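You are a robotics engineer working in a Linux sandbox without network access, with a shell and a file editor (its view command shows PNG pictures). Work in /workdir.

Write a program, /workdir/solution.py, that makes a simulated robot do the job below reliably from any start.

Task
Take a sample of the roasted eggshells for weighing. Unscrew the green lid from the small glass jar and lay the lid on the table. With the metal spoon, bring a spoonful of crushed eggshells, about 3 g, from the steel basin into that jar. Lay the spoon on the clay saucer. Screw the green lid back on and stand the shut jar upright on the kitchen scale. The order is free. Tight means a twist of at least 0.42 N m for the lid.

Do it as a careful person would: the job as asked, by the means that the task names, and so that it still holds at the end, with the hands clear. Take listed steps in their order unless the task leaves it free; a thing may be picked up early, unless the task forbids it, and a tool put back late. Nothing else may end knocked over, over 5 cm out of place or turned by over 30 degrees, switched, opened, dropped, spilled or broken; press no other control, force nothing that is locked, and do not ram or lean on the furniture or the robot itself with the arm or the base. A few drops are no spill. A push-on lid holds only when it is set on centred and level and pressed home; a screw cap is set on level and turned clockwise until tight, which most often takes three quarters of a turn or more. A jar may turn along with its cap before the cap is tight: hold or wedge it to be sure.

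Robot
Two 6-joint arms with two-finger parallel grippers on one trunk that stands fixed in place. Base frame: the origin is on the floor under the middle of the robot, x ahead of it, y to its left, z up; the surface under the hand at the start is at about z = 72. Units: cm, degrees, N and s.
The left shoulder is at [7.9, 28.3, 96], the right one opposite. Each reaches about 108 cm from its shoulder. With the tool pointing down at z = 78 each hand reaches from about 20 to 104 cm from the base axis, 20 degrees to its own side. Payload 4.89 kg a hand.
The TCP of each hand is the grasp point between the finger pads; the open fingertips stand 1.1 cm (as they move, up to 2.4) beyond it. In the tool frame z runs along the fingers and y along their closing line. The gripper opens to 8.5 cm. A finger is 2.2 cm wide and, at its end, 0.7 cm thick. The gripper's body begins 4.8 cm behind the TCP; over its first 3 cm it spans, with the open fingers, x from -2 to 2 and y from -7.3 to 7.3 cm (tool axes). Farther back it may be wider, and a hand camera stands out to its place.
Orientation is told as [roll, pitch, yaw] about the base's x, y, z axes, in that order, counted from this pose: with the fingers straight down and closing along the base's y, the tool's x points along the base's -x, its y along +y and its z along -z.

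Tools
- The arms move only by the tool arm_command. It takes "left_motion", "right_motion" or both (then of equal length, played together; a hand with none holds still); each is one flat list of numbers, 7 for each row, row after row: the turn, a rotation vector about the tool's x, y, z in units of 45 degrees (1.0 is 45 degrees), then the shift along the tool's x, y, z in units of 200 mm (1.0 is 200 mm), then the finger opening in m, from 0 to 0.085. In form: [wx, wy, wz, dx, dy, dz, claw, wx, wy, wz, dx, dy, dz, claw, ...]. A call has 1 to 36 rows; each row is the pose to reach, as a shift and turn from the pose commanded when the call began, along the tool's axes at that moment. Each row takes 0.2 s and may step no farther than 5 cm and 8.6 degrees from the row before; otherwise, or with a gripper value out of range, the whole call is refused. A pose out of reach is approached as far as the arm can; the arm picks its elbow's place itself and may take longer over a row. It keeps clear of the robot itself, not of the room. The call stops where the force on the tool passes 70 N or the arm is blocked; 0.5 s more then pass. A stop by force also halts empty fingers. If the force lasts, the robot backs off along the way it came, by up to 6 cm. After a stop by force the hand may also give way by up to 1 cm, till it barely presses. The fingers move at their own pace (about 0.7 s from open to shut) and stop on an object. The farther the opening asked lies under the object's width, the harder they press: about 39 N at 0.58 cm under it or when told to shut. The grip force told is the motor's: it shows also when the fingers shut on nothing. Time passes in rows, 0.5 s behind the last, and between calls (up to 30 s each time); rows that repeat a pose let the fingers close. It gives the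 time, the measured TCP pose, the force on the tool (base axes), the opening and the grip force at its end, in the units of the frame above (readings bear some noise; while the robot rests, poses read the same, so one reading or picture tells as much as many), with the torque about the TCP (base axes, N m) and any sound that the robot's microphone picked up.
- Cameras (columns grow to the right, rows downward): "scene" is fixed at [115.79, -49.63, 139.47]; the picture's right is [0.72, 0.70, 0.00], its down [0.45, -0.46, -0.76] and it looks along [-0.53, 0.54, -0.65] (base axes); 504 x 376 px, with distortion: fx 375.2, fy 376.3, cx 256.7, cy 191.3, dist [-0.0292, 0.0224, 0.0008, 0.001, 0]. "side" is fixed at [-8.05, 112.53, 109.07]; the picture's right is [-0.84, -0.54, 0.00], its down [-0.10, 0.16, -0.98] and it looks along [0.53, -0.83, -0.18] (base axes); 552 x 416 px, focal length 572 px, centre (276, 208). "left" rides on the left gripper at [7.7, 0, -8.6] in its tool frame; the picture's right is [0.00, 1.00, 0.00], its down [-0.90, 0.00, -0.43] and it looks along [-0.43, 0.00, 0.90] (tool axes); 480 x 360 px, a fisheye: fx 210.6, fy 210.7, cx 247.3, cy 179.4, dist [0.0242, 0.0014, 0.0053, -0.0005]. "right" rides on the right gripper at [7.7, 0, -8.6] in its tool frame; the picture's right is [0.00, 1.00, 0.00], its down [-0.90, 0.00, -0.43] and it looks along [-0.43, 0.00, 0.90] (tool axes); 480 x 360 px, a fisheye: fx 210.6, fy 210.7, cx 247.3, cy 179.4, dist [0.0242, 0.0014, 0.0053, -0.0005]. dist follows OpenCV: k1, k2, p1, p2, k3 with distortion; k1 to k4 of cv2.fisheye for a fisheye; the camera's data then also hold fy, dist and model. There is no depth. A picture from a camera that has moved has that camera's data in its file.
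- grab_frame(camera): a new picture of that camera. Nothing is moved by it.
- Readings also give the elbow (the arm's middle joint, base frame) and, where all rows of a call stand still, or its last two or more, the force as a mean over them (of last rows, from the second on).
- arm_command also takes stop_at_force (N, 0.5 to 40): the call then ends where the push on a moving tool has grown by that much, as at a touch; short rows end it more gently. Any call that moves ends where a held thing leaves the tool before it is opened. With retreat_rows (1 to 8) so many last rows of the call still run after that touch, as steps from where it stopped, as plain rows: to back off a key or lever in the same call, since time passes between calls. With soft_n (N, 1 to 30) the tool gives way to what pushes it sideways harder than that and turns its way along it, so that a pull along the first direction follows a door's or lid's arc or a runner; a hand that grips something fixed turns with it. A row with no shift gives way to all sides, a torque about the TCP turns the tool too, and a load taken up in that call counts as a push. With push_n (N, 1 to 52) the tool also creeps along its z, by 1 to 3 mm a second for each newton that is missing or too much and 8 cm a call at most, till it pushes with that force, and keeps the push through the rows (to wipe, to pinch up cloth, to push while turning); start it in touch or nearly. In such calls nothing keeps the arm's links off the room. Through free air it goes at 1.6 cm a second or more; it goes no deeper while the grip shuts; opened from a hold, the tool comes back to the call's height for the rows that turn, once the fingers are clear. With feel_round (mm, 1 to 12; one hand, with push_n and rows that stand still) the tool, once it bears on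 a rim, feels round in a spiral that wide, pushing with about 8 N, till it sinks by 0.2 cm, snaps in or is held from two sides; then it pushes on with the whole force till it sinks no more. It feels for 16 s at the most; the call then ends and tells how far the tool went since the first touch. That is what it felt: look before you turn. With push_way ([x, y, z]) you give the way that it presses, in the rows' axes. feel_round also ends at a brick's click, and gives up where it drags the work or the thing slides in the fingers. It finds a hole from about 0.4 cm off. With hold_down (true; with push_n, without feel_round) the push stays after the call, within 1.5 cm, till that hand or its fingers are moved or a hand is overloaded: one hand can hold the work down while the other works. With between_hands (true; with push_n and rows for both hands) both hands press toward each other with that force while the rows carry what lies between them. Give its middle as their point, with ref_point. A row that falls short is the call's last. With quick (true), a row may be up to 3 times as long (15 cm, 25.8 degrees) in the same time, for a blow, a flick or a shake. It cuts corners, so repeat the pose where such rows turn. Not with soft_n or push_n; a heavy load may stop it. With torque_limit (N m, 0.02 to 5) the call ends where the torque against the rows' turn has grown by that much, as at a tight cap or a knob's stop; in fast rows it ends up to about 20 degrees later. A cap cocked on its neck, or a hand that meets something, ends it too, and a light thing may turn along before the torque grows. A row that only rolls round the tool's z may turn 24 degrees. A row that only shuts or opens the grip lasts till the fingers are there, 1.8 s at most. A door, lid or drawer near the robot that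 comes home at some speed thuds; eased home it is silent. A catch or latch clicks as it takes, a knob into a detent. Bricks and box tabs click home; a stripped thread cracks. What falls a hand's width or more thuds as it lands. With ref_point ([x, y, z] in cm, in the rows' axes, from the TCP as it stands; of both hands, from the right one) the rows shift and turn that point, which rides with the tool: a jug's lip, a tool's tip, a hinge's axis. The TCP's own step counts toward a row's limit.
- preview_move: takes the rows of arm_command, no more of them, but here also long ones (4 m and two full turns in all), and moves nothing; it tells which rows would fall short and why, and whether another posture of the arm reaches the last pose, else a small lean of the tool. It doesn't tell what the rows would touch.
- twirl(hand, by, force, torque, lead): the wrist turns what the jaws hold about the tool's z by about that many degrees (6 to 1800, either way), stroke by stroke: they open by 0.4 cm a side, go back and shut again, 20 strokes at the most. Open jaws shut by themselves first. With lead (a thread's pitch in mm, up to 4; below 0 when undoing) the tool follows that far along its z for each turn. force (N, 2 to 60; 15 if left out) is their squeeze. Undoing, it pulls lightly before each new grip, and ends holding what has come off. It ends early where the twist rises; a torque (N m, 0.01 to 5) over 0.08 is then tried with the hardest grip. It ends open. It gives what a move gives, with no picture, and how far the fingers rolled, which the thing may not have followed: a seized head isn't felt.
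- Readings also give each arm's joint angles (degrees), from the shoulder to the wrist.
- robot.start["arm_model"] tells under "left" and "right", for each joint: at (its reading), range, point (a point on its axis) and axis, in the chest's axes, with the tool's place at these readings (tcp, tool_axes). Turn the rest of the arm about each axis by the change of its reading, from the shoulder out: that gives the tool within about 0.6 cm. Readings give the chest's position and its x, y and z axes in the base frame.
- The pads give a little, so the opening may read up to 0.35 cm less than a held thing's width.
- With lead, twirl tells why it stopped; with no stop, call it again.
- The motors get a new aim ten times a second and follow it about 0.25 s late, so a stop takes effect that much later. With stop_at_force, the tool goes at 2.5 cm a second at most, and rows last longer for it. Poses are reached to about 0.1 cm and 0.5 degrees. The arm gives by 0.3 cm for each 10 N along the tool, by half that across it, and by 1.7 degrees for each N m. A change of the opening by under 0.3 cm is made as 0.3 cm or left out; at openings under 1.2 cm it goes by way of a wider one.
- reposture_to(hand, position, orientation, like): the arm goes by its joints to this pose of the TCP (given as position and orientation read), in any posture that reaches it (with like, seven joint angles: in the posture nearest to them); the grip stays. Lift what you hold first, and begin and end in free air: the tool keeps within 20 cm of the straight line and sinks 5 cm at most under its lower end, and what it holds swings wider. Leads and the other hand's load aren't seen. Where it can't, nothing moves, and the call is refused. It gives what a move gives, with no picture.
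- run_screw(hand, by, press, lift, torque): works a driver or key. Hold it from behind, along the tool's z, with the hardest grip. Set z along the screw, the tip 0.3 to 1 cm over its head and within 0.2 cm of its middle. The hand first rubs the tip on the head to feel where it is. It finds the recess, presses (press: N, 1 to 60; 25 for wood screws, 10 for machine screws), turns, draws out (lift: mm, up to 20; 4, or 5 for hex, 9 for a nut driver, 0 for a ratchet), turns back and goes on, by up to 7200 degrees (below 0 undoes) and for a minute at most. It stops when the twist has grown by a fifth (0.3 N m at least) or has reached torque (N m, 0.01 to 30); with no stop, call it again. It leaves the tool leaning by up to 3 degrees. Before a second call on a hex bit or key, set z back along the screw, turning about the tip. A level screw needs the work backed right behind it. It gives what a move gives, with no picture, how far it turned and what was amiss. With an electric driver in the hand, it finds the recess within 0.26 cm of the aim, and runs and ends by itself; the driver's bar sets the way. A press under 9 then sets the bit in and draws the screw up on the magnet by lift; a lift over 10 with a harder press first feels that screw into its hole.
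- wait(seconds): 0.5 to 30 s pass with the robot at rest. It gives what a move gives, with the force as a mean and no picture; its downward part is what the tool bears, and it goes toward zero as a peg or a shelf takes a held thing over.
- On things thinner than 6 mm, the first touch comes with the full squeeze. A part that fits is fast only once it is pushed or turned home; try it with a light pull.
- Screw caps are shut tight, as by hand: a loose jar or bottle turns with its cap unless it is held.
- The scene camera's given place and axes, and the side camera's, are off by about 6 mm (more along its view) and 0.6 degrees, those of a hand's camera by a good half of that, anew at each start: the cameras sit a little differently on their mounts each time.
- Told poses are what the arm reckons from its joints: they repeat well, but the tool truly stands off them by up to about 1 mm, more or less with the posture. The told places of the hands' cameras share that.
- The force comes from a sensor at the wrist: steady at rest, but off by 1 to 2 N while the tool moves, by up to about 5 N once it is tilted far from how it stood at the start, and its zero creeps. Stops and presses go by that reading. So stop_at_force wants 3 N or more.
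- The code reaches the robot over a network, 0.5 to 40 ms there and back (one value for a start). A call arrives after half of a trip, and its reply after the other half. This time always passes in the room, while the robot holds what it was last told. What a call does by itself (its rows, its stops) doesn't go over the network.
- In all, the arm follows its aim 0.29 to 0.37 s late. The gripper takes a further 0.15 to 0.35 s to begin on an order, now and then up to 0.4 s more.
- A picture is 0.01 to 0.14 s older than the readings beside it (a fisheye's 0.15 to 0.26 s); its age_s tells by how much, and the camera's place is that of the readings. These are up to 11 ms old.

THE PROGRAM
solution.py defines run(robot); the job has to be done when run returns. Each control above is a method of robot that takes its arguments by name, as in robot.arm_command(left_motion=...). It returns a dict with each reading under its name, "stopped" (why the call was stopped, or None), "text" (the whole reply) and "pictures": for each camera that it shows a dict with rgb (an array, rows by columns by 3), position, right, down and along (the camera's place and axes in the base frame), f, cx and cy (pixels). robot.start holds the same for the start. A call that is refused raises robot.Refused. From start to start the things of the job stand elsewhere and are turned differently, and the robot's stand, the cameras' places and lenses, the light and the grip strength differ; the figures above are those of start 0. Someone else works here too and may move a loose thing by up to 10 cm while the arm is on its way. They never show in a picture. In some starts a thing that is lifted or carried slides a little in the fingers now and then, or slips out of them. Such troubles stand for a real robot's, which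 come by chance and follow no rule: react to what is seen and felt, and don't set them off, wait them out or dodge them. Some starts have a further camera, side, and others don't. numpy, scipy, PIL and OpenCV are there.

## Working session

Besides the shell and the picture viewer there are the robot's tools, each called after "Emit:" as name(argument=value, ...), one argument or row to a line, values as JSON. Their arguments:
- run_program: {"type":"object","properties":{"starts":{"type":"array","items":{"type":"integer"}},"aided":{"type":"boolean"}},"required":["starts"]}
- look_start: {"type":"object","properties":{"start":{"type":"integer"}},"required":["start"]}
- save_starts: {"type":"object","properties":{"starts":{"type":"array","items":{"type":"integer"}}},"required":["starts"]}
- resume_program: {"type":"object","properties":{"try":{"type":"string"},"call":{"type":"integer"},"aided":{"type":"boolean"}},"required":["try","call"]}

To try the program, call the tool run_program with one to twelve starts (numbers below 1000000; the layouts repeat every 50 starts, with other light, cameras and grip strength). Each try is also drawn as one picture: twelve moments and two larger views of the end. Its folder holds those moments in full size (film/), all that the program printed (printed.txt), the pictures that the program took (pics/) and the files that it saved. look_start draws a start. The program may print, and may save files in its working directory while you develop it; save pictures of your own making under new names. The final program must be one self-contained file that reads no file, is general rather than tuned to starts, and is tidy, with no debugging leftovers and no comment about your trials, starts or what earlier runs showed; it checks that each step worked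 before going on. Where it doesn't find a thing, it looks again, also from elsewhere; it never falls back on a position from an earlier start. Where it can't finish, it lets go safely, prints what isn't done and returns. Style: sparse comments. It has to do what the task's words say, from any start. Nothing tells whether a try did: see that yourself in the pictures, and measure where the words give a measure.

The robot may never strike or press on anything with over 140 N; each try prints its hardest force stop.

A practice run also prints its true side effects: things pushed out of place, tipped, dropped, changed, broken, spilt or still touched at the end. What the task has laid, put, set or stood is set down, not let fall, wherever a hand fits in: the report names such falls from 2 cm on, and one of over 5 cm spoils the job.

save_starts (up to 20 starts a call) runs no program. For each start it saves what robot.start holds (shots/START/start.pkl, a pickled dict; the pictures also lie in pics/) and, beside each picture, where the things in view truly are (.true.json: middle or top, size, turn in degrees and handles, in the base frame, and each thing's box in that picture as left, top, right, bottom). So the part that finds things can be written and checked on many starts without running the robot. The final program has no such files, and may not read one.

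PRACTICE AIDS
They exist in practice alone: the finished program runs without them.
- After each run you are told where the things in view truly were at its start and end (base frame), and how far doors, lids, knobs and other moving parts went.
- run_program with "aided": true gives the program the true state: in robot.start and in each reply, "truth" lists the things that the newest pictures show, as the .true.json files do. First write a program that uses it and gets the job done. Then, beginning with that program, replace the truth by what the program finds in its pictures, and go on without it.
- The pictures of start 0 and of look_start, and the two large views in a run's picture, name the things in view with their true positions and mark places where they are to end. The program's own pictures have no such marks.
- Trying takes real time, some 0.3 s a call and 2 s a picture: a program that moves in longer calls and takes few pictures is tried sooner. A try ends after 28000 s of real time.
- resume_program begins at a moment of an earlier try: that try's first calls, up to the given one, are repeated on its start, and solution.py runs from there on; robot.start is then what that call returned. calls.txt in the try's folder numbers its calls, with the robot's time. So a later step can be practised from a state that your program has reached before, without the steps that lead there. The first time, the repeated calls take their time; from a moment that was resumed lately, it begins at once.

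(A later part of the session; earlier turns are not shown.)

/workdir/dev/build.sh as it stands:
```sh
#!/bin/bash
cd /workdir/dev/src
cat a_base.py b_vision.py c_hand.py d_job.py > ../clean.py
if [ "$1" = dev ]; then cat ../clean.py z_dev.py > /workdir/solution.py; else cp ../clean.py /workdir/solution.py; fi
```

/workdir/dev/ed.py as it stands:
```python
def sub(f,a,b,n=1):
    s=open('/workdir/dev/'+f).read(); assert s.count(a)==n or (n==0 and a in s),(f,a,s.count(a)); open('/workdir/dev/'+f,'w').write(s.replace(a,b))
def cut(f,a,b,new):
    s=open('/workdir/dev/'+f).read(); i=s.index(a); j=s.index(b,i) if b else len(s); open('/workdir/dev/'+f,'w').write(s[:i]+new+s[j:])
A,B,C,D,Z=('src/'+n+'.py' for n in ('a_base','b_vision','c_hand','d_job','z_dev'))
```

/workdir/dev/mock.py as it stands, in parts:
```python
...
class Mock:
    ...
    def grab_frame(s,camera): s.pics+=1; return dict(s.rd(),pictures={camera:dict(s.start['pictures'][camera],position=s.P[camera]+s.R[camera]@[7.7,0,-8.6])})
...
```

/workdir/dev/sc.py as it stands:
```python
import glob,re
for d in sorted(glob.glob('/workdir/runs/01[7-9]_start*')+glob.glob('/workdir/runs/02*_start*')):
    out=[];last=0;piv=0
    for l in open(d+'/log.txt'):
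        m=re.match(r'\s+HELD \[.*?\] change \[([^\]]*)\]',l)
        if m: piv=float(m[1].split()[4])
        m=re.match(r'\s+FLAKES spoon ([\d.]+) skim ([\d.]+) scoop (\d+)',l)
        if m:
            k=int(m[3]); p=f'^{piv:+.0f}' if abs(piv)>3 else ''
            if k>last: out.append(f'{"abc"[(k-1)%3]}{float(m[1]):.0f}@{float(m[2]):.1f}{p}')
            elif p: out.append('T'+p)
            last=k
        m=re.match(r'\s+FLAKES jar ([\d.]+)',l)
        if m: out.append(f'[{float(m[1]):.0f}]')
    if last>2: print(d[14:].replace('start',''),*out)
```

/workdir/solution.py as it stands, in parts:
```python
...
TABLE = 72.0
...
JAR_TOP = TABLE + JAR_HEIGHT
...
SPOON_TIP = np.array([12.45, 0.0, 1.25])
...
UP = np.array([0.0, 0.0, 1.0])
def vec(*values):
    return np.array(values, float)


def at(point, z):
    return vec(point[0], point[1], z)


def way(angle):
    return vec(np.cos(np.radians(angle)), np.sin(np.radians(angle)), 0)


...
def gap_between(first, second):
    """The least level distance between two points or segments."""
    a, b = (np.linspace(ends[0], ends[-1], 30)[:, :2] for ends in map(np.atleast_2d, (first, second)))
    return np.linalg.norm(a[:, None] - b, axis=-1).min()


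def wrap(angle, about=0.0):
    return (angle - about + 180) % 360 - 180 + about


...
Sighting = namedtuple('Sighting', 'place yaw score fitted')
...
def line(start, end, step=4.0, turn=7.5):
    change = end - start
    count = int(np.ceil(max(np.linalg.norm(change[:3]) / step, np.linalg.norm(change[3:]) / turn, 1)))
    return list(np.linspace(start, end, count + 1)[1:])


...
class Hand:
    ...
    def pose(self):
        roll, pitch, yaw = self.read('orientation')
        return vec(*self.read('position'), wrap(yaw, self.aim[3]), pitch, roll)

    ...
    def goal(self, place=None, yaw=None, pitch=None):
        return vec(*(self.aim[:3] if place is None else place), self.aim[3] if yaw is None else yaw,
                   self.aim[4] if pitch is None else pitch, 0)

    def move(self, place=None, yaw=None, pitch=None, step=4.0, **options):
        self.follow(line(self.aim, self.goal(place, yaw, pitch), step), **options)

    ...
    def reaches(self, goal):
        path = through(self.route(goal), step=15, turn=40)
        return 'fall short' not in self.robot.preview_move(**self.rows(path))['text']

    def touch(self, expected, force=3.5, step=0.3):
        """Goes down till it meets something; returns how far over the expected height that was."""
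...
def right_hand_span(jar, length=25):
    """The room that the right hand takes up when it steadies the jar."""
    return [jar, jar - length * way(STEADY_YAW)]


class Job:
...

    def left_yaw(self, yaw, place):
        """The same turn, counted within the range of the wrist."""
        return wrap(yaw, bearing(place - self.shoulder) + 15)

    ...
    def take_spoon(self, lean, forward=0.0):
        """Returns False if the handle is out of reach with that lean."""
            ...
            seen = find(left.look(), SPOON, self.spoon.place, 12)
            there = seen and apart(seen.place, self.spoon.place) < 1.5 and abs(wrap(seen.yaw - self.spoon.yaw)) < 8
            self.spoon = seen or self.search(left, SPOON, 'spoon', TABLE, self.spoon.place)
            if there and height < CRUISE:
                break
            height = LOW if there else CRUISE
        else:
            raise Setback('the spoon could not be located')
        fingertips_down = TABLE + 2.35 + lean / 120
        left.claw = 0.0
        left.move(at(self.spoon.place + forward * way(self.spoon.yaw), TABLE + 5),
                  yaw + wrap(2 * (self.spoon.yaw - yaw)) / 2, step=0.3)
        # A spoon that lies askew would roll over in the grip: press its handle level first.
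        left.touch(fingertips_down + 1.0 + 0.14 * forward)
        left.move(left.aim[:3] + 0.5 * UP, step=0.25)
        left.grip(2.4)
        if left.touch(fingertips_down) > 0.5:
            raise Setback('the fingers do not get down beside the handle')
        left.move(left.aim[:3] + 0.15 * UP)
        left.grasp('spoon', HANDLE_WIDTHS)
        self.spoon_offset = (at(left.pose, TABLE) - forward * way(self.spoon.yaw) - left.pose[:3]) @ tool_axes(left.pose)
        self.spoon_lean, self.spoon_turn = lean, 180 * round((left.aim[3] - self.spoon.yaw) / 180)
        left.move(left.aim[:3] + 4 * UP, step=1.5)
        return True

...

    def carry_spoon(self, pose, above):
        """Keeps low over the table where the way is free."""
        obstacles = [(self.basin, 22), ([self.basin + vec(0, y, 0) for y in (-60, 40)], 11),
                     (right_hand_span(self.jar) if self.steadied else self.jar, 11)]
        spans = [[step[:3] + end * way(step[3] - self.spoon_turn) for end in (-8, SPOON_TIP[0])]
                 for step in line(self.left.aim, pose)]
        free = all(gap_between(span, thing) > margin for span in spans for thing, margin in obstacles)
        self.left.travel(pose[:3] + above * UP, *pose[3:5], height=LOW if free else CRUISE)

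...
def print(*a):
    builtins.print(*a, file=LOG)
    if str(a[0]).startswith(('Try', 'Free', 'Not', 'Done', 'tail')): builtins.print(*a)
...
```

View /workdir/dev/m.png

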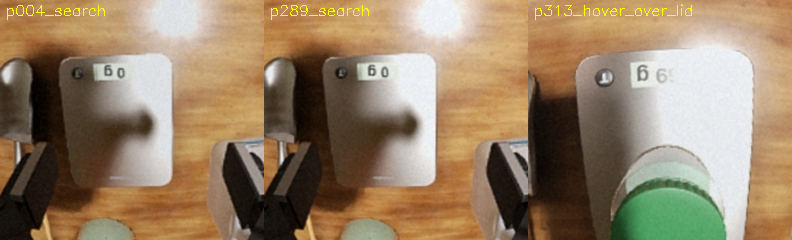

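```bash
cd /workdir/dev; sed -i "s/'\/workdir\/runs\/02\*_start\*'/'\/workdir\/runs\/02[02-9]_start*'/" sc.py; python sc.py | grep ^022; ./lg 022_start125 150 190 | sed -E 's/mid.*//' | grep -v "sweep t.* w 0.9" | cut -c1-130 | tail -22; grep HELD ../runs/022_start78/log.txt | sed -E 's/ +/ /g; s/mid.*//; s/.*change//' | head -8
```

```text
022_125 a7@1.1^+4 [5] [5] b2@1.2 [6] c3@1.2 [8]
022_134 a10@1.1 b4@1.1 [4] c2@1.2 [5] a0@1.3 b6@1.4 c6@1.4 a0@1.3 b0@1.4 c0@1.6 a3@1.7 [8]
022_165 a6@1.1 [6] T^+4 b0@1.2 c3@1.3 [8]
022_74 a11@1.1 b5@1.0 [6] c3@1.2 [8]
022_76 a5@1.1 [6] b4@1.2 c3@1.2 a0@1.2 b0@1.3 c0@1.4 a0@1.5 b3@1.6 [6] c0@1.6 a0@1.7 b2@1.8 [8]
022_78 a9@1.1 b4@1.1 [4] c8@1.3 a0@1.2^+6 [4] b0@1.3 c1@1.3 T^+6 a3@1.5 [8]
022_81 a6@1.1 [5] b4@1.2 c2@1.2 [7]
022_87 a10@1.1 b6@1.1 [5] c5@1.2 a0@1.1 b3@1.3 [7]
 FIND spoon [47.35 38.96 72. ] yaw 111.2 score 0.38 z 72.00 
159 take_spoon t 211.0 l [47.4 38.87 77.04] [-0.1 30.2 -69.0] F [-1.6 1.4 1.8] Tz -0.08 w 0.0 32.9
160 take_spoon t 213.1 l [47.33 38.95 75.66] [-0.1 30.2 -69.0] F [-1.6 0.2 2.8] Tz -0.09 w 0.0 32.7 !! [TOUCH]
161 take_spoon t 214.1 l [47.3 38.91 76.17] [-0.1 30.2 -69.0] F [-1.7 0.9 1.1] Tz -0.11 w 0.0 32.6
162 take_spoon t 215.6 l [47.3 38.91 76.18] [-0.1 30.2 -69.0] F [-1.6 1.1 1.4] Tz -0.1 w 2.41 0.1
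163 take_spoon t 217.6 l [47.35 38.92 74.62] [-0.1 30.2 -69.0] F [-1.2 0.8 2.3] Tz -0.09 w 2.41 0.2 !! [TOUCH]
164 take_spoon t 218.4 l [47.35 38.93 74.72] [-0.1 30.2 -69.0] F [-1.4 0.7 1.6] Tz -0.08 w 2.41 0.1
165 take_spoon t 219.9 l [47.35 38.93 74.72] [-0.1 30.2 -69.0] F [-1.3 0.7 1.4] Tz -0.07 w 0.92 40.8
166 take_spoon t 221.1 l [47.34 38.93 78.78] [-0.1 30.1 -69.0] F [-1.9 0.6 0.9] Tz -0.13 w 0.92 40.9
167 carry_spoon t 223.6 l [49.94 38.92 78.77] [0.0 30.0 -120.0] F [-1.7 1.3 1.0] Tz -0.14 w 0.92 40.8
168 fill_jar t 226.8 l [63.03 22.34 94.8] [0.0 30.0 -150.1] F [-0.8 0.5 0.6] Tz -0.05 w 0.92 41.0
 HELD [ 63.85 22.56 89.54 33.71 -12.53 0. ] change [ 0.36 -0.05 0. 3.71 -0.63 0. ] score 0.39 
 FLAKES spoon 0.00 skim 1.10 scoop 0
 HELD [63.43 22.76 89.46 31.97 -8.26 0. ] change [-0.09 0.19 -0. 1.77 3.67 0. ] score 0.33 
 FLAKES spoon 7.25 skim 1.10 scoop 1
180 look_into_jar t 252.2 l [55.97 15.41 89.58] [21.2 25.0 -150.1] F [0.4 -0.3 -0.7] Tz 0.04 w 0.29 34.6
183 look_into_jar t 254.4 l [54.79 17.43 89.53] [21.2 25.0 -150.1] F [1.0 -0.4 -0.8] Tz 0.04 w 0.29 35.2
 FLAKES jar 5.0
186 fill_jar t 257.4 l [62.63 22.09 94.86] [0.1 33.3 -149.9] F [-0.5 0.3 0.2] Tz -0.03 w 0.29 35.3
187 sweep t 258.4 l [62.57 22.08 92.13] [-0.1 45.0 -150.2] F [-0.5 0.6 1.4] Tz -0.06 w 0.29 35.8
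 HELD none None
Trying to spoon the sample into the jar: the spoon has slipped.
 [-0.62 -0.08 -0.01 -1.69 0.38 0. ] score 0.44 
 [-0.01 0.01 -0.01 -1.62 -0.04 0. ] score 0.32 
 [ 0.13 0.07 0.02 -1.89 1.42 0. ] score 0.43 
 [ 0.18 0.05 -0.01 -1.41 0.45 0. ] score 0.37 
 [-0.82 -0.44 0. -1.7 1.48 0. ] score 0.41 
 [-0.13 -0.07 -0. -1.75 -0.32 0. ] score 0.31 
 [ 0.31 0.14 -0.01 -1.45 1.38 0. ] score 0.40 
 [-0.53 -0.29 -0. -1.47 5.94 0. ] score 0.40 
```

```bash
cd /workdir/dev; cat > e23.py <<'E'
from ed import *
sub(D,'''        fingertips_down = TABLE + 2.35 + lean / 120
        left.claw = 0.0
        left.move(at(self.spoon.place + forward * way(self.spoon.yaw), TABLE + 5),
                  yaw + wrap(2 * (self.spoon.yaw - yaw)) / 2, step=0.3)
        # A spoon that lies askew would roll over in the grip: press its handle level first.
        left.touch(fingertips_down + 1.0 + 0.14 * forward)
        left.move(left.aim[:3] + 0.5 * UP, step=0.25)
        left.grip(2.4)
''','''        fingertips_down = TABLE + 2.35 + lean / 120
        yaw += wrap(2 * (self.spoon.yaw - yaw)) / 2
        grip, tail, wrist = (at(self.spoon.place + along * way(self.spoon.yaw), TABLE + 5) for along in (forward, -5, -12))
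        # A spoon that lies askew would roll over in the grip: press the end of its handle flat first.
        if self.is_clear([tail, wrist]) and left.reaches(left.goal(tail - 2.5 * UP, yaw, lean)):
            left.grip(0)
            left.move(tail, yaw)
            left.touch(fingertips_down + 0.45)
            left.move(tail)
        left.grip(2.4)
        left.move(grip, yaw)
''')
sub(D,'''    def carry_spoon(self, pose, above):
        """Keeps low over the table where the way is free."""
        obstacles = [(self.basin, 22), ([self.basin + vec(0, y, 0) for y in (-60, 40)], 11),
                     (right_hand_span(self.jar) if self.steadied else self.jar, 11)]
        spans = [[step[:3] + end * way(step[3] - self.spoon_turn) for end in (-8, SPOON_TIP[0])]
                 for step in line(self.left.aim, pose)]
        free = all(gap_between(span, thing) > margin for span in spans for thing, margin in obstacles)
''','''    def carry_spoon(self, pose, above):
        """Keeps low over the table where the way is free."""
        free = all(self.is_clear([step[:3] + end * way(step[3] - self.spoon_turn) for end in (-8, SPOON_TIP[0])])
                   for step in line(self.left.aim, pose))
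''')
sub(D,'''    def left_yaw(self, yaw, place):
''','''    def is_clear(self, span):
        """Whether a stretch of the table is well away from the basin, the things in a row with it and the jar."""
        obstacles = [(self.basin, 22), ([self.basin + vec(0, y, 0) for y in (-60, 40)], 11),
                     (right_hand_span(self.jar) if self.steadied else self.jar, 11)]
        return all(gap_between(span, thing) > margin for thing, margin in obstacles)

    def left_yaw(self, yaw, place):
''')
E
python e23.py; ./build.sh; sed -n 156,160p ../runs/022_start125/calls.txt | cut -c1-100; cat >> /workdir/solution.py <<'E'

def run(robot):
    j = Job.__new__(Job); j.robot = robot
    left = j.left = Hand(robot, 'left'); j.shoulder = vec(6, 42, 0); j.basin = vec(80, 30, 72); j.jar = vec(55.3, 24.8, JAR_TOP); j.steadied = True
    j.spoon = Sighting(vec(47.35, 38.96, 72), 111.2, 0, None)
    j.is_clear = lambda span: True
    def show(tag):
        r = robot.grab_frame(camera='left'); print(tag, left.pose.round(2), [(t['centre'], t['yaw'], t['tilt']) for t in r['truth'] if t['name'] == 'spoon'])
    grip = left.grip
    def spy(w):
        x = grip(w); show(f'grip {w} {x}'); return x
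    left.grip = spy
    j.take_spoon(30); show('held')
    raise SystemExit('probe only')
E
```

```text
156 207.0 s arm_command
157 208.0 s wait
158 208.1 s grab_frame
159 211.0 s arm_command
160 213.1 s arm_command
```

Emit:
resume_program(
  try="022_start125",
  call=158,
  aided=true,
)

```text
start 125: the program crashed; ended at 233 s after 24 calls; force stops 0; side effects: tablespoon is still touched; spare jar is still touched; picture: runs/023_start125/film.png
truly, at the start (base frame, cm): sample jar middle [37.0, -4.8, 77.4], turned 137.0 degrees; spoon middle [37.6, 37.1, 72.9], turned -142.0 degrees; steel basin middle [80.0, 30.0, 77.3], turned -90.0 degrees; plant saucer middle [56.2, -6.4, 73.4], turned -160.0 degrees; kitchen scale pan top [73.3, -26.5, 73.8], turned -88.0 degrees; lid middle [37.0, -4.8, 82.4], turned 137.0 degrees; blue canister cap middle [80.8, 7.6, 90.7], turned -87.0 degrees; big vinegar bottle middle [83.1, 59.3, 91.3], turned -46.0 degrees; funnel middle [92.1, 33.6, 84.3], turned -115.0 degrees; white bottle cap middle [83.1, 59.3, 109.9], turned -46.0 degrees; kitchen scale tare button middle [63.1, -32.3, 73.9], slid to -0.0 (shut 0.0, open 0.2); plastic canister middle [81.2, 0.0, 81.9], turned -87.0 degrees; kitchen scale middle [71.5, -26.5, 72.9], turned -88.0 degrees
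truly, at the end (base frame, cm): sample jar middle [56.9, 20.9, 77.4], turned 137.0 degrees; spoon middle [46.5, 41.7, 76.9], turned 114.0 degrees; steel basin middle [80.0, 30.0, 77.3], turned -90.0 degrees; plant saucer middle [56.2, -6.4, 73.4], turned -160.0 degrees; kitchen scale pan top [73.3, -26.5, 73.8], turned -88.0 degrees; lid middle [39.9, 20.9, 72.7], turned -179.0 degrees; blue canister cap middle [80.8, 7.6, 90.7], turned -87.0 degrees; plastic canister middle [81.2, 0.0, 81.9], turned -87.0 degrees; funnel middle [92.1, 33.6, 84.3], turned -115.0 degrees; big vinegar bottle middle [83.1, 59.3, 91.3], turned -46.0 degrees
truly, parts that move: kitchen scale tare button slides from 0 (shut) to 2 (open) mm: -0 at the start, -0 to -0 on the way, -0 at the end
grip 0 0.0 [ 47.66  38.92  78.48 -68.9   29.9    0.2 ] [([46.1, 41.6, 72.9], 112.0, 17)]
grip 2.4 2.41 [ 49.35  34.36  76.98 -69.4   29.8    0.2 ] [([45.9, 41.5, 72.9], 112.0, 4)]
grip 0 0.92 [ 47.66  39.04  74.75 -69.4   29.8    0.2 ] [([46.5, 41.7, 72.9], 114.0, 18)]
held [ 47.61  39.01  78.77 -69.4   29.8    0.2 ] [([46.5, 41.7, 76.9], 114.0, 18)]
probe only
```

```bash
cd /workdir/dev; ls; wc -l src/*; cat build.sh; cat ed.py
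```

```text
build.sh
cam.py
clean.py
common.py
e.py
e1.py
e2.py
e20.py
e21.py
e22.py
e23.py
e3.py
e4.py
e5.py
e6.py
e7.py
e8.py
ed.py
f.txt
f0.pk
f1.pk
fe.pkl
fe.py
fe0.pkl
fe0.py
fe2.py
fe3.py
fe4.py
fing.py
fing2.py
heap.py
ik.py
lay.py
lay2.py
lg
lib0.py
lib1.py
log.txt
m.png
m2.png
m_jar016.png
m_left0.png
m_right0.png
m_scene0.png
m_scene1.png
m_side0.png
mock.py
mont.py
o1.txt
o2.txt
pairs.pkl
pairs.py
roll.py
sc.py
sm
spgeo.py
src
src_v1
src_v2
src_v3
src_v4
src_v5
src_v6
t.py
t2.py
topkl.py
v_a.py
v_b.py
v_c.py
vd.py
vd2.py
vd3.py
vd4.py
vd5.py
vd_X.pk
vd_a.pk
vd_b.pk
vd_base.pk
vd_c.pk
vd_c2.pk
vfeat.py
vh.py
vh2.pk
vh2.py
vh3.pk
vh3.py
vj.py
vj2.py
vj3.py
vneg.py
vp.py
vs.py
vt.py
x_lid.py
x_probe.py
   76 src/a_base.py
  233 src/b_vision.py
  138 src/c_hand.py
  644 src/d_job.py
   63 src/z_dev.py
 1154 total
#!/bin/bash
cd /workdir/dev/src
cat a_base.py b_vision.py c_hand.py d_job.py > ../clean.py
if [ "$1" = dev ]; then cat ../clean.py z_dev.py > /workdir/solution.py; else cp ../clean.py /workdir/solution.py; fi
def sub(f,a,b,n=1):
    s=open('/workdir/dev/'+f).read(); assert s.count(a)==n or (n==0 and a in s),(f,a,s.count(a)); open('/workdir/dev/'+f,'w').write(s.replace(a,b))
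def cut(f,a,b,new):
    s=open('/workdir/dev/'+f).read(); i=s.index(a); j=s.index(b,i) if b else len(s); open('/workdir/dev/'+f,'w').write(s[:i]+new+s[j:])
A,B,C,D,Z=('src/'+n+'.py' for n in ('a_base','b_vision','c_hand','d_job','z_dev'))
```

```bash
cd /workdir/dev; cat src/d_job.py
```

```text
# ---------------------------------------------------------------- the job

# Where each hand looks from: x, y, z and pitch.
LOOKOUTS = {
    'left': [(66, 28, 102, 5), (52, 32, 98, 20), (54, 8, 98, 20), (48, 48, 98, 20), (66, 8, 102, 15),
             (42, 18, 96, 15), (52, -14, 100, 20)],
    'right': [(64, -28, 100, 12), (52, -24, 100, 20), (74, -34, 102, 15), (54, -42, 100, 20), (56, -4, 100, 15)],
}
RIGHT_ASIDE = vec(48, -68, 102)
STEADY_YAW, STEADY_PITCH = 90.0, -60.0
STROKE_FROM, STROKE_TO = -135.0, -45.0
STROKE_RISE = 0.1
THREAD_DEPTH = 0.35


def right_hand_span(jar, length=25):
    """The room that the right hand takes up when it steadies the jar."""
    return [jar, jar - length * way(STEADY_YAW)]


class Job:
    def __init__(self, robot):
        self.robot = robot
        self.left, self.right = Hand(robot, 'left'), Hand(robot, 'right')
        self.shoulder = at(robot.start['arm_model']['left']['point'][0], 0)
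        self.basin = self.pan = self.saucer = self.spoon = self.jar = self.lid = None
        self.steadied = False
        self.lid_turn = 0.0
        self.spoon_offset, self.spoon_lean, self.spoon_turn = np.zeros(3), 0.0, 180
        self.spoon_laden = False
        self.skim_depth, self.scoops = 1.1, 0

    # ------------------------------------------------------------ finding things

    def search(self, hand, shape, name, height, near):
        """Looks from one place after another, the nearest first, till the thing is plainly seen."""
        best, reach = None, 22 if shape is SPOON else 32
        far_edge = np.inf if self.basin is None or shape is BASIN else self.basin[0] - 2
        for post in sorted(LOOKOUTS[hand.name], key=lambda post: apart(post, near)):
            over_other_arm = self.steadied and post[1] < self.jar[1] - 10
            if over_other_arm or not hand.reaches(hand.goal(post[:3], 0, post[3])):
                continue
            hand.travel(post[:3], 0, post[3], height=96)
            view = hand.look()
            seen = find(view, shape, vec(min(view.position[0], far_edge - reach), view.position[1], height), reach)
            if seen and (best is None or seen.score > best.score):
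                best = seen
            if best and best.score > shape.least + 0.07:
                break
        if best is None:
            raise Setback(f'the {name} is not to be seen')
        return best

    def right_hand_aside(self):
        if apart(self.right.aim, RIGHT_ASIDE) > 1:
            self.right.travel(RIGHT_ASIDE, 0, 0, height=98)

    def find_pan(self):
        scale = self.search(self.right, SCALE, 'scale', TABLE, LOOKOUTS['right'][0])
        self.pan = scale.place + 1.8 * way(scale.yaw)  # the display takes up the near end

    def survey(self):
        self.find_pan()
        self.saucer = self.search(self.right, SAUCER, 'saucer', TABLE, self.right.aim).place
        self.right_hand_aside()
        self.basin = self.search(self.left, BASIN, 'basin', TABLE, LOOKOUTS['left'][0]).place
        self.jar = self.search(self.left, LID, 'jar', JAR_TOP, LOOKOUTS['left'][2]).place

    def calibrate(self, hand, lid):
        """The lid must come out at one place however the wrist is turned: that gives the camera's offset."""
        sides, points, yaw = [], [], hand.aim[3]
        for turn in (45, -45, 0):
            hand.spin(yaw + turn)
            seen = find(hand.look(), LID, lid, 2.5)
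            if seen is None:
                return
            sides.append(np.hstack([np.eye(3, 2), -tool_axes(hand.pose)]))
            points.append(seen.fitted - lid[2] * UP)
        solution, misfit = np.linalg.lstsq(np.vstack(sides), np.concatenate(points), rcond=None)[:2]
        if misfit.sum() < 0.1:
            hand.camera_shift = solution[2:]

    def hover_over_lid(self, hand, place, yaw_for=lambda place: 0.0):
        """Brings the open hand over the lid, wherever that now is; returns the middle of its top."""
        for _ in range(7):
            hand.travel(place + 4.5 * UP, yaw_for(place), 0)
            seen = find(hand.look(), LID, place, 12)
            if seen is None:
                seen = self.search(hand, LID, 'lid', place[2], place)
            elif hand.camera_shift is None and apart(seen.place, place) < 1.5:
                self.calibrate(hand, seen.place)
            elif apart(seen.place, place) < 0.8:
                return seen.place
            place = seen.place
        raise Setback('the lid could not be located')

    # ------------------------------------------------------------ the jar

    def work_place(self):
        """Beside the basin, with room behind the jar for the right hand."""
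        places = [at(self.basin, JAR_TOP) - 25.2 * way(angle) for angle in (31, 22, 12, 2)]
        return max(places, key=lambda place: min(11, gap_between(self.saucer, right_hand_span(place, 17))))

    def clear_work_place(self):
        self.jar = self.hover_over_lid(self.left, self.jar)
        self.spoon = self.search(self.left, SPOON, 'spoon', TABLE, LOOKOUTS['left'][1])
        in_the_way = gap_between(self.spoon_span(), right_hand_span(self.work_place())) < 18
        if in_the_way or self.spoon_stance(SPOON_LEAN) is None:
            self.shift_spoon()

    def carry_jar(self, hand, goal, by=()):
        for _ in range(3):
            self.jar = self.hover_over_lid(hand, self.jar)
            if apart(self.jar, goal) < 1.2:
                return
            hand.move(self.jar + 3 * UP)
            hand.move(self.jar + 0.1 * UP, stop_at_force=5)
            hand.grasp('jar', LID_WIDTHS)
            stops = [at(place, JAR_TOP + 3.8) for place in (self.jar, *by, goal)] + [goal + 1.2 * UP]
            hand.follow(through([hand.aim, *map(hand.goal, stops)], step=2.0))
            if hand.touch(goal[2] + 0.1, force=4) > 1:
                raise Setback('something is under the jar')
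            hand.release()
            self.jar = goal
        raise Setback('the jar does not stay where it is put')

    def steady_jar(self):
        self.carry_jar(self.left, self.work_place())
        self.left.move(self.jar + 9 * UP, -90)
        right, jar = self.right, self.jar

        def behind(distance, z=TABLE + 5.5):
            return at(jar, z) - distance * way(STEADY_YAW)

        def check_jar(slack):
            seen = find(self.left.look(), LID, jar, 12)
            if seen is None or apart(seen.place, jar) > slack:
                raise Setback('the jar has moved')
            self.jar = seen.place

        right.travel(behind(12, 94), STEADY_YAW, STEADY_PITCH)
        self.steadied = True
        try:
            right.move(behind(5, TABLE + 10))
            check_jar(0.5)
            right.move(behind(4), stop_at_force=5)
            check_jar(0.5)
            # The jar is almost as wide as the open fingers: a light pinch with their tips centres it first.
            right.move(behind(2.4), step=0.5, stop_at_force=5)
            right.grip(7.9)
            right.grip(OPEN)
            right.move(behind(1.0), step=0.4, stop_at_force=6)
            right.grasp('side of the jar', JAR_WIDTHS)
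            check_jar(0.9)
        except Setback:
            self.let_go_of_jar()
            self.saucer = self.search(right, SAUCER, 'saucer', TABLE, LOOKOUTS['right'][1]).place
            raise

    def check_hold(self):
        if self.left.reading['right_width'] < JAR_WIDTHS[0] - 0.5:
            raise Setback('the right hand has lost the jar')

    def let_go_of_jar(self):
        if self.steadied:
            right, back = self.right, -way(STEADY_YAW)
            right.release()
            right.aim = right.pose
            right.play(line(right.aim, right.goal(right.aim[:3] + 3.5 * back), 0.6))
            right.rise(TABLE + 10)
            right.play(line(right.aim, right.goal(at(right.aim, 94) + 8 * back)))
            self.steadied = False

    def leave_jar(self):
        self.left.travel(at(self.basin + vec(-30, 15, 0), 98), -90, 0)
        self.let_go_of_jar()

    def weigh_jar(self):
        self.find_pan()
        try:
            self.carry_jar(self.right, at(self.pan, JAR_TOP + SCALE_HEIGHT), [vec(self.basin[0] - 21, self.pan[1])])
        except Setback:
            self.jar = at(self.right.aim, JAR_TOP + SCALE_HEIGHT * (apart(self.right.aim, self.pan) < 11))
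            raise
        self.find_pan()
        if apart(self.jar, self.pan) > 3:
            raise Setback('the jar is not in the middle of the pan')

    # ------------------------------------------------------------ the lid

    def grip_top(self, yaw, above):
        """Shuts the fingers on the lid or the bare neck; returns the force read while they were still free."""
        left, across = self.left, way(yaw + 90)
        self.check_hold()
        left.spin(yaw)
        left.move(self.jar + above * UP, pitch=0, step=1, stop_at_force=5)
        slack = left.rest()
        left.grasp('top of the jar', NECK_OR_LID_WIDTHS)
        # The push along the closing line leads the hand to the jar's axis.
        for _ in range(4):
            push = (left.rest() - slack) @ across
            self.jar = self.jar + ((left.pose[:3] - self.jar) @ across + 0.03 * push) * across
            if abs(push) < 1.5:
                break
            left.move(at(self.jar, left.aim[2]))
        return slack

    def lift_lid(self, slack):
        """Pulls lightly on the held lid and lifts it off, unless the thread holds it."""
        left = self.left
        grip = left.aim[:3]
        for pull in (0.4, 0.8):
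            left.move(grip + pull * UP, step=0.2)
            if left.rest()[2] < slack[2] - 4:
                left.load = 'top of the jar'
                left.move(grip)
                return False
        left.load = 'lid'
        left.move(at(grip, JAR_TOP + 2.5), step=0.5, stop_at_force=8)
        return True

    def lid_yaw(self, place):
        """The camera points away from the jar and the right hand."""
        return bearing(vec(self.jar[0] - place[0], min(0, self.jar[1] - place[1])))

    def lay_lid(self):
        def room(place):
            return min(10, gap_between(place, self.spoon_span()), apart(place, self.saucer) - 6)

        left = self.left
        self.lid = max((at(self.jar + vec(-17, y, 0), TABLE + LID_HEIGHT) for y in (0, -6, 6, -12, 12, 18)), key=room)
        left.travel(self.lid + 1.8 * UP, self.lid_yaw(self.lid), 0, height=JAR_TOP + 2.5)
        left.touch(self.lid[2] + 0.1)
        left.release()

    def take_lid(self):
        left = self.left
        self.lid = self.hover_over_lid(left, self.lid, self.lid_yaw)
        cramped = gap_between(self.lid, right_hand_span(self.jar)) < 15.5
        left.move(self.lid + 3 * UP, left.aim[3] + (0 if cramped else 45))
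        left.move(self.lid + 0.3 * UP, stop_at_force=5)
        left.grasp('lid', LID_WIDTHS)
        if cramped:
            raise Setback('the lid must lie farther from the right hand')
        # Gripped one way and then the other, the lid comes to the middle of the hand.
        left.release()
        left.spin(left.aim[3] - 90)
        left.grasp('lid', LID_WIDTHS)

    def open_jar(self):
        left = self.left
        left.travel(self.jar + 3 * UP, STROKE_TO, 0)
        self.grip_top(STROKE_TO, 0.1)
        left.release()
        for stroke in range(8):
            slack = self.grip_top(STROKE_FROM, 0.1 + STROKE_RISE * stroke)
            if left.read('width') < LID_WIDTHS[0]:
                left.release()
                self.lid = self.search(left, LID, 'lid', TABLE + LID_HEIGHT, self.jar).place
                break
            left.play(line(left.aim, left.goal(left.aim[:3] + STROKE_RISE * UP, STROKE_TO)),
                      torque_limit=0.3 if stroke > 1 else 2.0)
            if self.lift_lid(slack):
                self.lay_lid()
                break
            left.release()
        else:
            raise Setback('the lid does not come off')
        self.lid = self.hover_over_lid(left, self.lid, self.lid_yaw)

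    def set_lid_on(self):
        left = self.left
        self.take_lid()
        seated = left.pose[2] - self.lid[2] + JAR_TOP + THREAD_DEPTH
        left.travel(at(self.jar, seated + 1.4), STROKE_TO, 0, height=JAR_TOP + 3.5)
        slack = left.rest()
        if left.touch(seated, force=3.5, step=0.1) > 0.25:
            left.press([left.aim] * 3, feel_round=6)
        left.press([left.aim] * 3 + line(left.aim, left.goal(yaw=STROKE_FROM)))
        if self.lift_lid(slack):
            raise Setback('the lid has not taken its thread')
        self.lid_turn = STROKE_TO - STROKE_FROM

    def screw_tight(self):
        left = self.left
        for _ in range(8):
            left.spin(STROKE_TO)
            slack, tight = left.read('wrist_torque')[2], False
            self.grip_top(STROKE_TO, 0.35)
            stroke = line(left.aim, left.goal(left.aim[:3] - STROKE_RISE * UP, STROKE_FROM), turn=5)
            if left.play(stroke, torque_limit=0.35):
                for _ in range(8):
                    tight = left.read('wrist_torque')[2] - slack > TIGHT
                    left.move(yaw=left.aim[3] + (1 if tight else -3))
                    if tight:
                        break
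            self.lid_turn += STROKE_TO - left.aim[3]
            left.release()
            if tight:
                return
        raise Setback('the lid does not get tight')

    def shut_jar(self):
        left = self.left
        left.travel(self.jar + 3 * UP, STROKE_FROM, 0)
        slack = self.grip_top(STROKE_FROM, 0.6)
        if left.read('width') < LID_WIDTHS[0]:
            left.release()
            self.grip_top(STROKE_TO, 0.6)
            left.release()
            self.set_lid_on()
        elif self.lift_lid(slack):
            raise Setback('the lid lay loose on the jar')
        left.release()
        self.screw_tight()
        left.move(self.jar + 4.5 * UP)
        seen = find(left.look(), LID, self.jar, 3)
        if self.lid_turn < 150 or seen is None or np.linalg.norm(seen.fitted - self.jar) > 0.8:
            self.open_jar()
            raise Setback('the lid did not run home on its thread')

    # ------------------------------------------------------------ the spoon

    def spoon_span(self):
        return [self.spoon.place + side * SPOON_TIP[0] * way(self.spoon.yaw) for side in (-1, 1)]

    def is_clear(self, span):
        """Whether a stretch of the table is well away from the basin, the things in a row with it and the jar."""
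        obstacles = [(self.basin, 22), ([self.basin + vec(0, y, 0) for y in (-60, 40)], 11),
                     (right_hand_span(self.jar) if self.steadied else self.jar, 11)]
        return all(gap_between(span, thing) > margin for thing, margin in obstacles)

    def left_yaw(self, yaw, place):
        """The same turn, counted within the range of the wrist."""
        return wrap(yaw, bearing(place - self.shoulder) + 15)

    def spoon_stance(self, lean):
        """A yaw at which the hand can reach the handle; a leaning hand needs its camera over the bowl."""
        for turn in (180, 0) if lean == 0 else (180,):
            yaw = self.left_yaw(self.spoon.yaw + turn, self.spoon.place)
            if self.left.reaches(self.left.goal(self.spoon.place + 2 * UP, yaw, lean)):
                return yaw
        return None

    def take_spoon(self, lean, forward=0.0):
        """Returns False if the handle is out of reach with that lean."""
        left, height = self.left, CRUISE
        for _ in range(8):
            yaw = self.spoon_stance(lean)
            if yaw is None:
                return False
            left.travel(at(self.spoon.place, CRUISE), yaw, lean)
            if height < CRUISE:
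                left.move(at(self.spoon.place, height), stop_at_force=6)
            seen = find(left.look(), SPOON, self.spoon.place, 12)
            there = seen and apart(seen.place, self.spoon.place) < 1.5 and abs(wrap(seen.yaw - self.spoon.yaw)) < 8
            self.spoon = seen or self.search(left, SPOON, 'spoon', TABLE, self.spoon.place)
            if there and height < CRUISE:
                break
            height = LOW if there else CRUISE
        else:
            raise Setback('the spoon could not be located')
        fingertips_down = TABLE + 2.35 + lean / 120
        yaw += wrap(2 * (self.spoon.yaw - yaw)) / 2
        grip, tail, wrist = (at(self.spoon.place + along * way(self.spoon.yaw), TABLE + 5) for along in (forward, -5, -12))
        # A spoon that lies askew would roll over in the grip: press the end of its handle flat first.
        if self.is_clear([tail, wrist]) and left.reaches(left.goal(tail - 2.5 * UP, yaw, lean)):
            left.grip(0)
            left.move(tail, yaw)
            left.touch(fingertips_down + 0.45)
            left.move(tail)
        left.grip(2.4)
        left.move(grip, yaw)
        if left.touch(fingertips_down) > 0.5:
            raise Setback('the fingers do not get down beside the handle')
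        left.move(left.aim[:3] + 0.15 * UP)
        left.grasp('spoon', HANDLE_WIDTHS)
        self.spoon_offset = (at(left.pose, TABLE) - forward * way(self.spoon.yaw) - left.pose[:3]) @ tool_axes(left.pose)
        self.spoon_lean, self.spoon_turn = lean, 180 * round((left.aim[3] - self.spoon.yaw) / 180)
        left.move(left.aim[:3] + 4 * UP, step=1.5)
        return True

    def spoon_pose(self, point, heading, dip, local=SPOON_TIP):
        """The hand's pose that brings a point of the held spoon, by default its tip, to a place."""
        pose = vec(0, 0, 0, self.left_yaw(heading + self.spoon_turn, point), self.spoon_lean - dip, 0)
        pose[:3] = point - turned([heading, dip, 0]) @ local - tool_axes(pose) @ self.spoon_offset
        return pose

    def lying_pose(self, place, heading):
        return self.spoon_pose(at(place, TABLE), heading, 0, np.zeros(3))

    def carry_spoon(self, pose, above):
        """Keeps low over the table where the way is free."""
        free = all(self.is_clear([step[:3] + end * way(step[3] - self.spoon_turn) for end in (-8, SPOON_TIP[0])])
                   for step in line(self.left.aim, pose))
        self.left.travel(pose[:3] + above * UP, *pose[3:5], height=LOW if free else CRUISE)

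    def lay_spoon(self, pose):
        self.carry_spoon(pose, 2)
        self.left.touch(pose[2])
        self.left.release(2.4)
        self.left.move(self.left.aim[:3] + 4 * UP, step=1.5)
        self.left.claw = OPEN
        self.left.rise()

    def park_spoon(self):
        heading = 75.0
        others = [place for place in (self.jar, self.lid) if place is not None]

        def room(place):
            span = [place - 7 * way(heading), place + 13 * way(heading)]
            return min(11, *(gap_between(other, span) for other in others))

        place = max((at(self.work_place(), TABLE) + vec(-9, y, 0) for y in (23, 28, 33)), key=room)
        self.spoon = Sighting(place, heading, 0, place)
        self.lay_spoon(self.lying_pose(place, heading))

    def slide_spoon(self):
        """Close by the trunk the hand cannot stand over the handle: the open fingers sweep it farther out."""
        left, outward = self.left, wrap(2 * self.spoon.yaw + 180) / 2
        behind = self.spoon.place + 1.5 * way(self.spoon.yaw) - 3.2 * way(outward)
        left.travel(at(behind, TABLE + 5), outward, SPOON_LEAN)
        left.move(at(behind, TABLE + 1.75), step=0.5, stop_at_force=4)
        left.play(line(left.aim, left.goal(left.aim[:3] + 13 * way(outward)), 0.5), stop_at_force=6)
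        left.move(left.aim[:3] - 2 * way(outward))
        self.spoon = self.search(left, SPOON, 'spoon', TABLE, left.aim)

    def shift_spoon(self):
        taken = self.take_spoon(0)
        if not taken and not self.steadied:
            self.slide_spoon()
            taken = self.take_spoon(0)
        if not taken:
            raise Setback('the spoon is out of reach')
        self.park_spoon()

    def take_spoon_leaning(self, forward=0.0):
        if not self.take_spoon(SPOON_LEAN, forward):
            self.shift_spoon()
            if not self.take_spoon(SPOON_LEAN, forward):
                raise Setback('the spoon is out of reach')

    def put_spoon_away(self):
        left, middle = self.left, vec(6.2, 0, 0)
        self.right_hand_aside()
        self.take_spoon_leaning(forward=2.0)

        def resting_pose():
            outward = bearing(self.saucer - self.shoulder)
            for turn in (45, 70, 30, 100, -30, -60):
                pose = self.spoon_pose(at(self.saucer, TABLE + 1.3), outward + turn, 7, middle)
                if left.reaches(pose):
                    return pose
            raise Setback('the saucer is out of reach')

        self.carry_spoon(resting_pose(), 4)
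        height = 11
        for _ in range(6):
            pose = resting_pose()
            left.travel(pose[:3] + height * UP, *pose[3:5])
            seen = find(left.look(), SAUCER, self.saucer, 13)
            if seen is None and height > 4:
                self.park_spoon()
                self.saucer = self.search(self.right, SAUCER, 'saucer', TABLE, self.saucer).place
                raise Setback('the saucer has moved')
            there = seen and apart(seen.place, self.saucer) < 1.5
            self.saucer = seen.place if seen else self.saucer
            if there and height == 4:
                break
            height = 4 if there else 11
        pose = resting_pose()
        self.lay_spoon(pose)
        self.spoon = (find(left.look(), SPOON, self.saucer + 1.7 * UP, 15)
                      or self.search(left, SPOON, 'spoon', TABLE, self.saucer))
        if apart(self.spoon.place + middle[0] * way(self.spoon.yaw), self.saucer) > 3:
            raise Setback('the spoon is not on the saucer')

    # ------------------------------------------------------------ the sample

    def sweep(self, *stations, step=2.5):
        """Leads the spoon's tip through stations, each a place and the spoon's dip."""
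        left = self.left
        dip = self.spoon_lean - left.aim[4]
        tip = left.aim[:3] + tool_axes(left.aim) @ self.spoon_offset + turned([SCOOP_HEADING, dip, 0]) @ SPOON_TIP
        path = through([vec(*place, dip) for place, dip in ((tip, dip), *stations)], step=step, turn=7)
        left.follow([self.spoon_pose(station[:3], SCOOP_HEADING, station[3]) for station in path])

    def over_heap(self, z=HEAP_TOP + 6.5):
        return at(self.basin, z) - 7 * way(SCOOP_HEADING - 15)

    def check_spoon(self):
        """Sees, against the white heap, how the spoon now sits in the fingers; returns the grams on it."""
        self.sweep((self.over_heap(), -12))
        view, hand = self.left.look(), self.left.pose
        expected = vec(*hand[:3] + tool_axes(hand) @ self.spoon_offset, hand[3] + 180, self.spoon_lean - hand[4], 0)
        pose = find_held_spoon(view, expected)
        if pose is None or self.left.read('width') < HANDLE_WIDTHS[0]:
            raise Setback('the spoon has slipped')
        self.spoon_offset, self.spoon_lean = (pose[:3] - hand[:3]) @ tool_axes(hand), pose[4] + hand[4]
        if abs(self.spoon_lean - SPOON_LEAN) > 15:
            raise Setback('the spoon has turned in the fingers')
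        return grams_on_spoon(view, pose)

    def scoop(self, depth):
        spot = self.basin - 7 * way(SCOOP_HEADING - (0, 45, -35)[self.scoops % 3])
        self.scoops += 1

        def sunk(ahead, by):
            place = spot + ahead * way(SCOOP_HEADING)
            return at(place, HEAP_TOP - HEAP_SLOPE * apart(place, self.basin) - by)

        self.spoon_laden = True
        self.sweep((sunk(-2.3, -3), 35))
        self.sweep((sunk(-1, depth), 35), (sunk(1, depth), 20), (sunk(1.5, -2), 5),
                   (self.over_heap(), -5), (self.over_heap(), -25), step=1.3)

    def tip_back(self):
        place, steep = at(self.basin, HEAP_TOP - 1.5) - 11.5 * way(SCOOP_HEADING - 10), self.spoon_lean + 50
        self.sweep((place + 2 * UP, 25))
        self.spoon_laden = False
        self.sweep((place, 60), *[(place, steep)] * 4, (place + 2 * UP, steep - 7), (self.over_heap(), 30))

    def measure_out(self, have):
        """Scoops till the spoon holds a good part of what the sample lacks, and no more."""
        depth_per_gram, wanted = 0.13, SAMPLE - have
        self.check_spoon()
        for attempt in range(12):
            self.scoop(self.skim_depth + depth_per_gram * wanted)
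            grams = self.check_spoon()
            self.skim_depth += 0.03 + 0.7 * depth_per_gram * np.clip(wanted - grams, -3, 3)
            if max(FLAKE / 2, wanted / (2 + attempt / 2)) < grams < MOST_SAMPLE - have:
                return
            if grams > FLAKE / 2:
                self.tip_back()
                self.check_spoon()
        raise Setback('no spoonful of the right size was got')

    def pour(self):
        def mouth(ahead, above):
            return self.jar + ahead * way(SCOOP_HEADING) + above * UP

        self.check_hold()
        self.sweep((self.over_heap(), 3), (mouth(5, 5), 3), (mouth(3, 2.5), 3), (mouth(2.2, 0.8), 15),
                   (mouth(1.6, -0.5), 28), (mouth(1.4, -2), 45), (mouth(1.2, -3), 60),
                   *[(mouth(0.3, -3.3), 92)] * 3, step=1.0)
        self.sweep((mouth(0.3, 4), 85), (mouth(3, 6), 20))

    def look_into_jar(self):
        """A hand that holds the spoon is rolled aside, so that the spoon hides nothing."""
        left, views = self.left, []
        for aside in (-1.2, 1.2):
            pose = vec(0, 0, 0, self.left_yaw(SCOOP_HEADING + 180, self.jar), 25, 21 if left.load else 0)
            pose[:3] = self.jar + 17 * UP + aside * way(SCOOP_HEADING + 90) - tool_axes(pose) @ CAMERA
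            left.follow(through(left.route(pose), step=3.0))
            views.append(left.look())
        grams = grams_in_jar(views, self.jar)
        if grams is None:
            raise Setback('the bottom of the jar is not to be seen')
        return grams

    def fill_jar(self):
        left = self.left
        have = self.look_into_jar() if self.scoops else 0.0
        for _ in range(5):
            if have >= LEAST_SAMPLE:
                return self.free_hands()
            if left.load is None:
                self.take_spoon_leaning()
                self.carry_spoon(self.lying_pose(self.jar + vec(-7, 18, 0), 60), 4)
            pose = self.spoon_pose(self.over_heap(), SCOOP_HEADING, 0)
            left.travel(pose[:3], *pose[3:5], height=CRUISE + 2)
            self.measure_out(have)
            self.pour()
            self.spoon_laden = False
            have = self.look_into_jar()
        raise Setback('too little has come into the jar')

    # ------------------------------------------------------------ the whole

    def free_hands(self):
        """Sets down what a hand still carries and lifts it clear; the steadied jar stays held."""
        for hand in [self.left] if self.steadied else [self.left, self.right]:
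            hand.rest()
            held = hand.load if hand.read('width') > 0.15 else None
            if held == 'spoon':
                if self.spoon_laden:
                    hand.rise(hand.aim[2] + 5)
                    self.sweep((self.over_heap(), 0))
                    self.tip_back()
                self.park_spoon()
            elif held == 'lid':
                self.lay_lid()
            elif held == 'jar':
                hand.touch(JAR_TOP + 0.1, force=4)
            if hand.claw < OPEN:
                hand.release(min(OPEN, hand.read('width') + 1.5))
            hand.rise()
            hand.release()
        if not self.steadied:
            self.right_hand_aside()

    def attempt(self, name, step, tries=7):
        for _ in range(tries):
            try:
                step()
                return True
            except (Setback, self.robot.Refused) as trouble:
                print(f'Trying to {name}: {trouble}.')
            for _ in range(2):
                try:
                    self.free_hands()
                    break
                except (Setback, self.robot.Refused) as trouble:
                    print(f'Freeing the hands: {trouble}.')
        return False

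    def carry_out(self, steps):
        """Returns the steps that are left undone."""
        while steps and self.attempt(*steps[0]):
            steps = steps[1:]
        return steps

    def run(self):
        filling = ('spoon the sample into the jar', self.fill_jar)
        closing = [('screw the lid on', self.shut_jar), ('let go of the jar', self.leave_jar)]
        steps = [('find the things', self.survey),
                 ('make room beside the basin', self.clear_work_place),
                 ('steady the jar', self.steady_jar),
                 ('take the lid off', self.open_jar),
                 filling, *closing,
                 ('stand the jar on the scale', self.weigh_jar),
                 ('lay the spoon on the saucer', self.put_spoon_away)]
        undone = self.carry_out(steps)
        # The arm that steadies the jar may bar the way to the spoon: shut the jar, let go and begin afresh.
        if undone[:1] == [filling] and not self.carry_out(closing):
            undone = self.carry_out(steps)
        self.left.rise(CRUISE + 6)
        self.let_go_of_jar()
        missing = [name for name, step in undone if step != self.leave_jar]
        print(f'Not done: {"; ".join(missing)}.' if missing else 'Done.')


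def run(robot):
    Job(robot).run()
```

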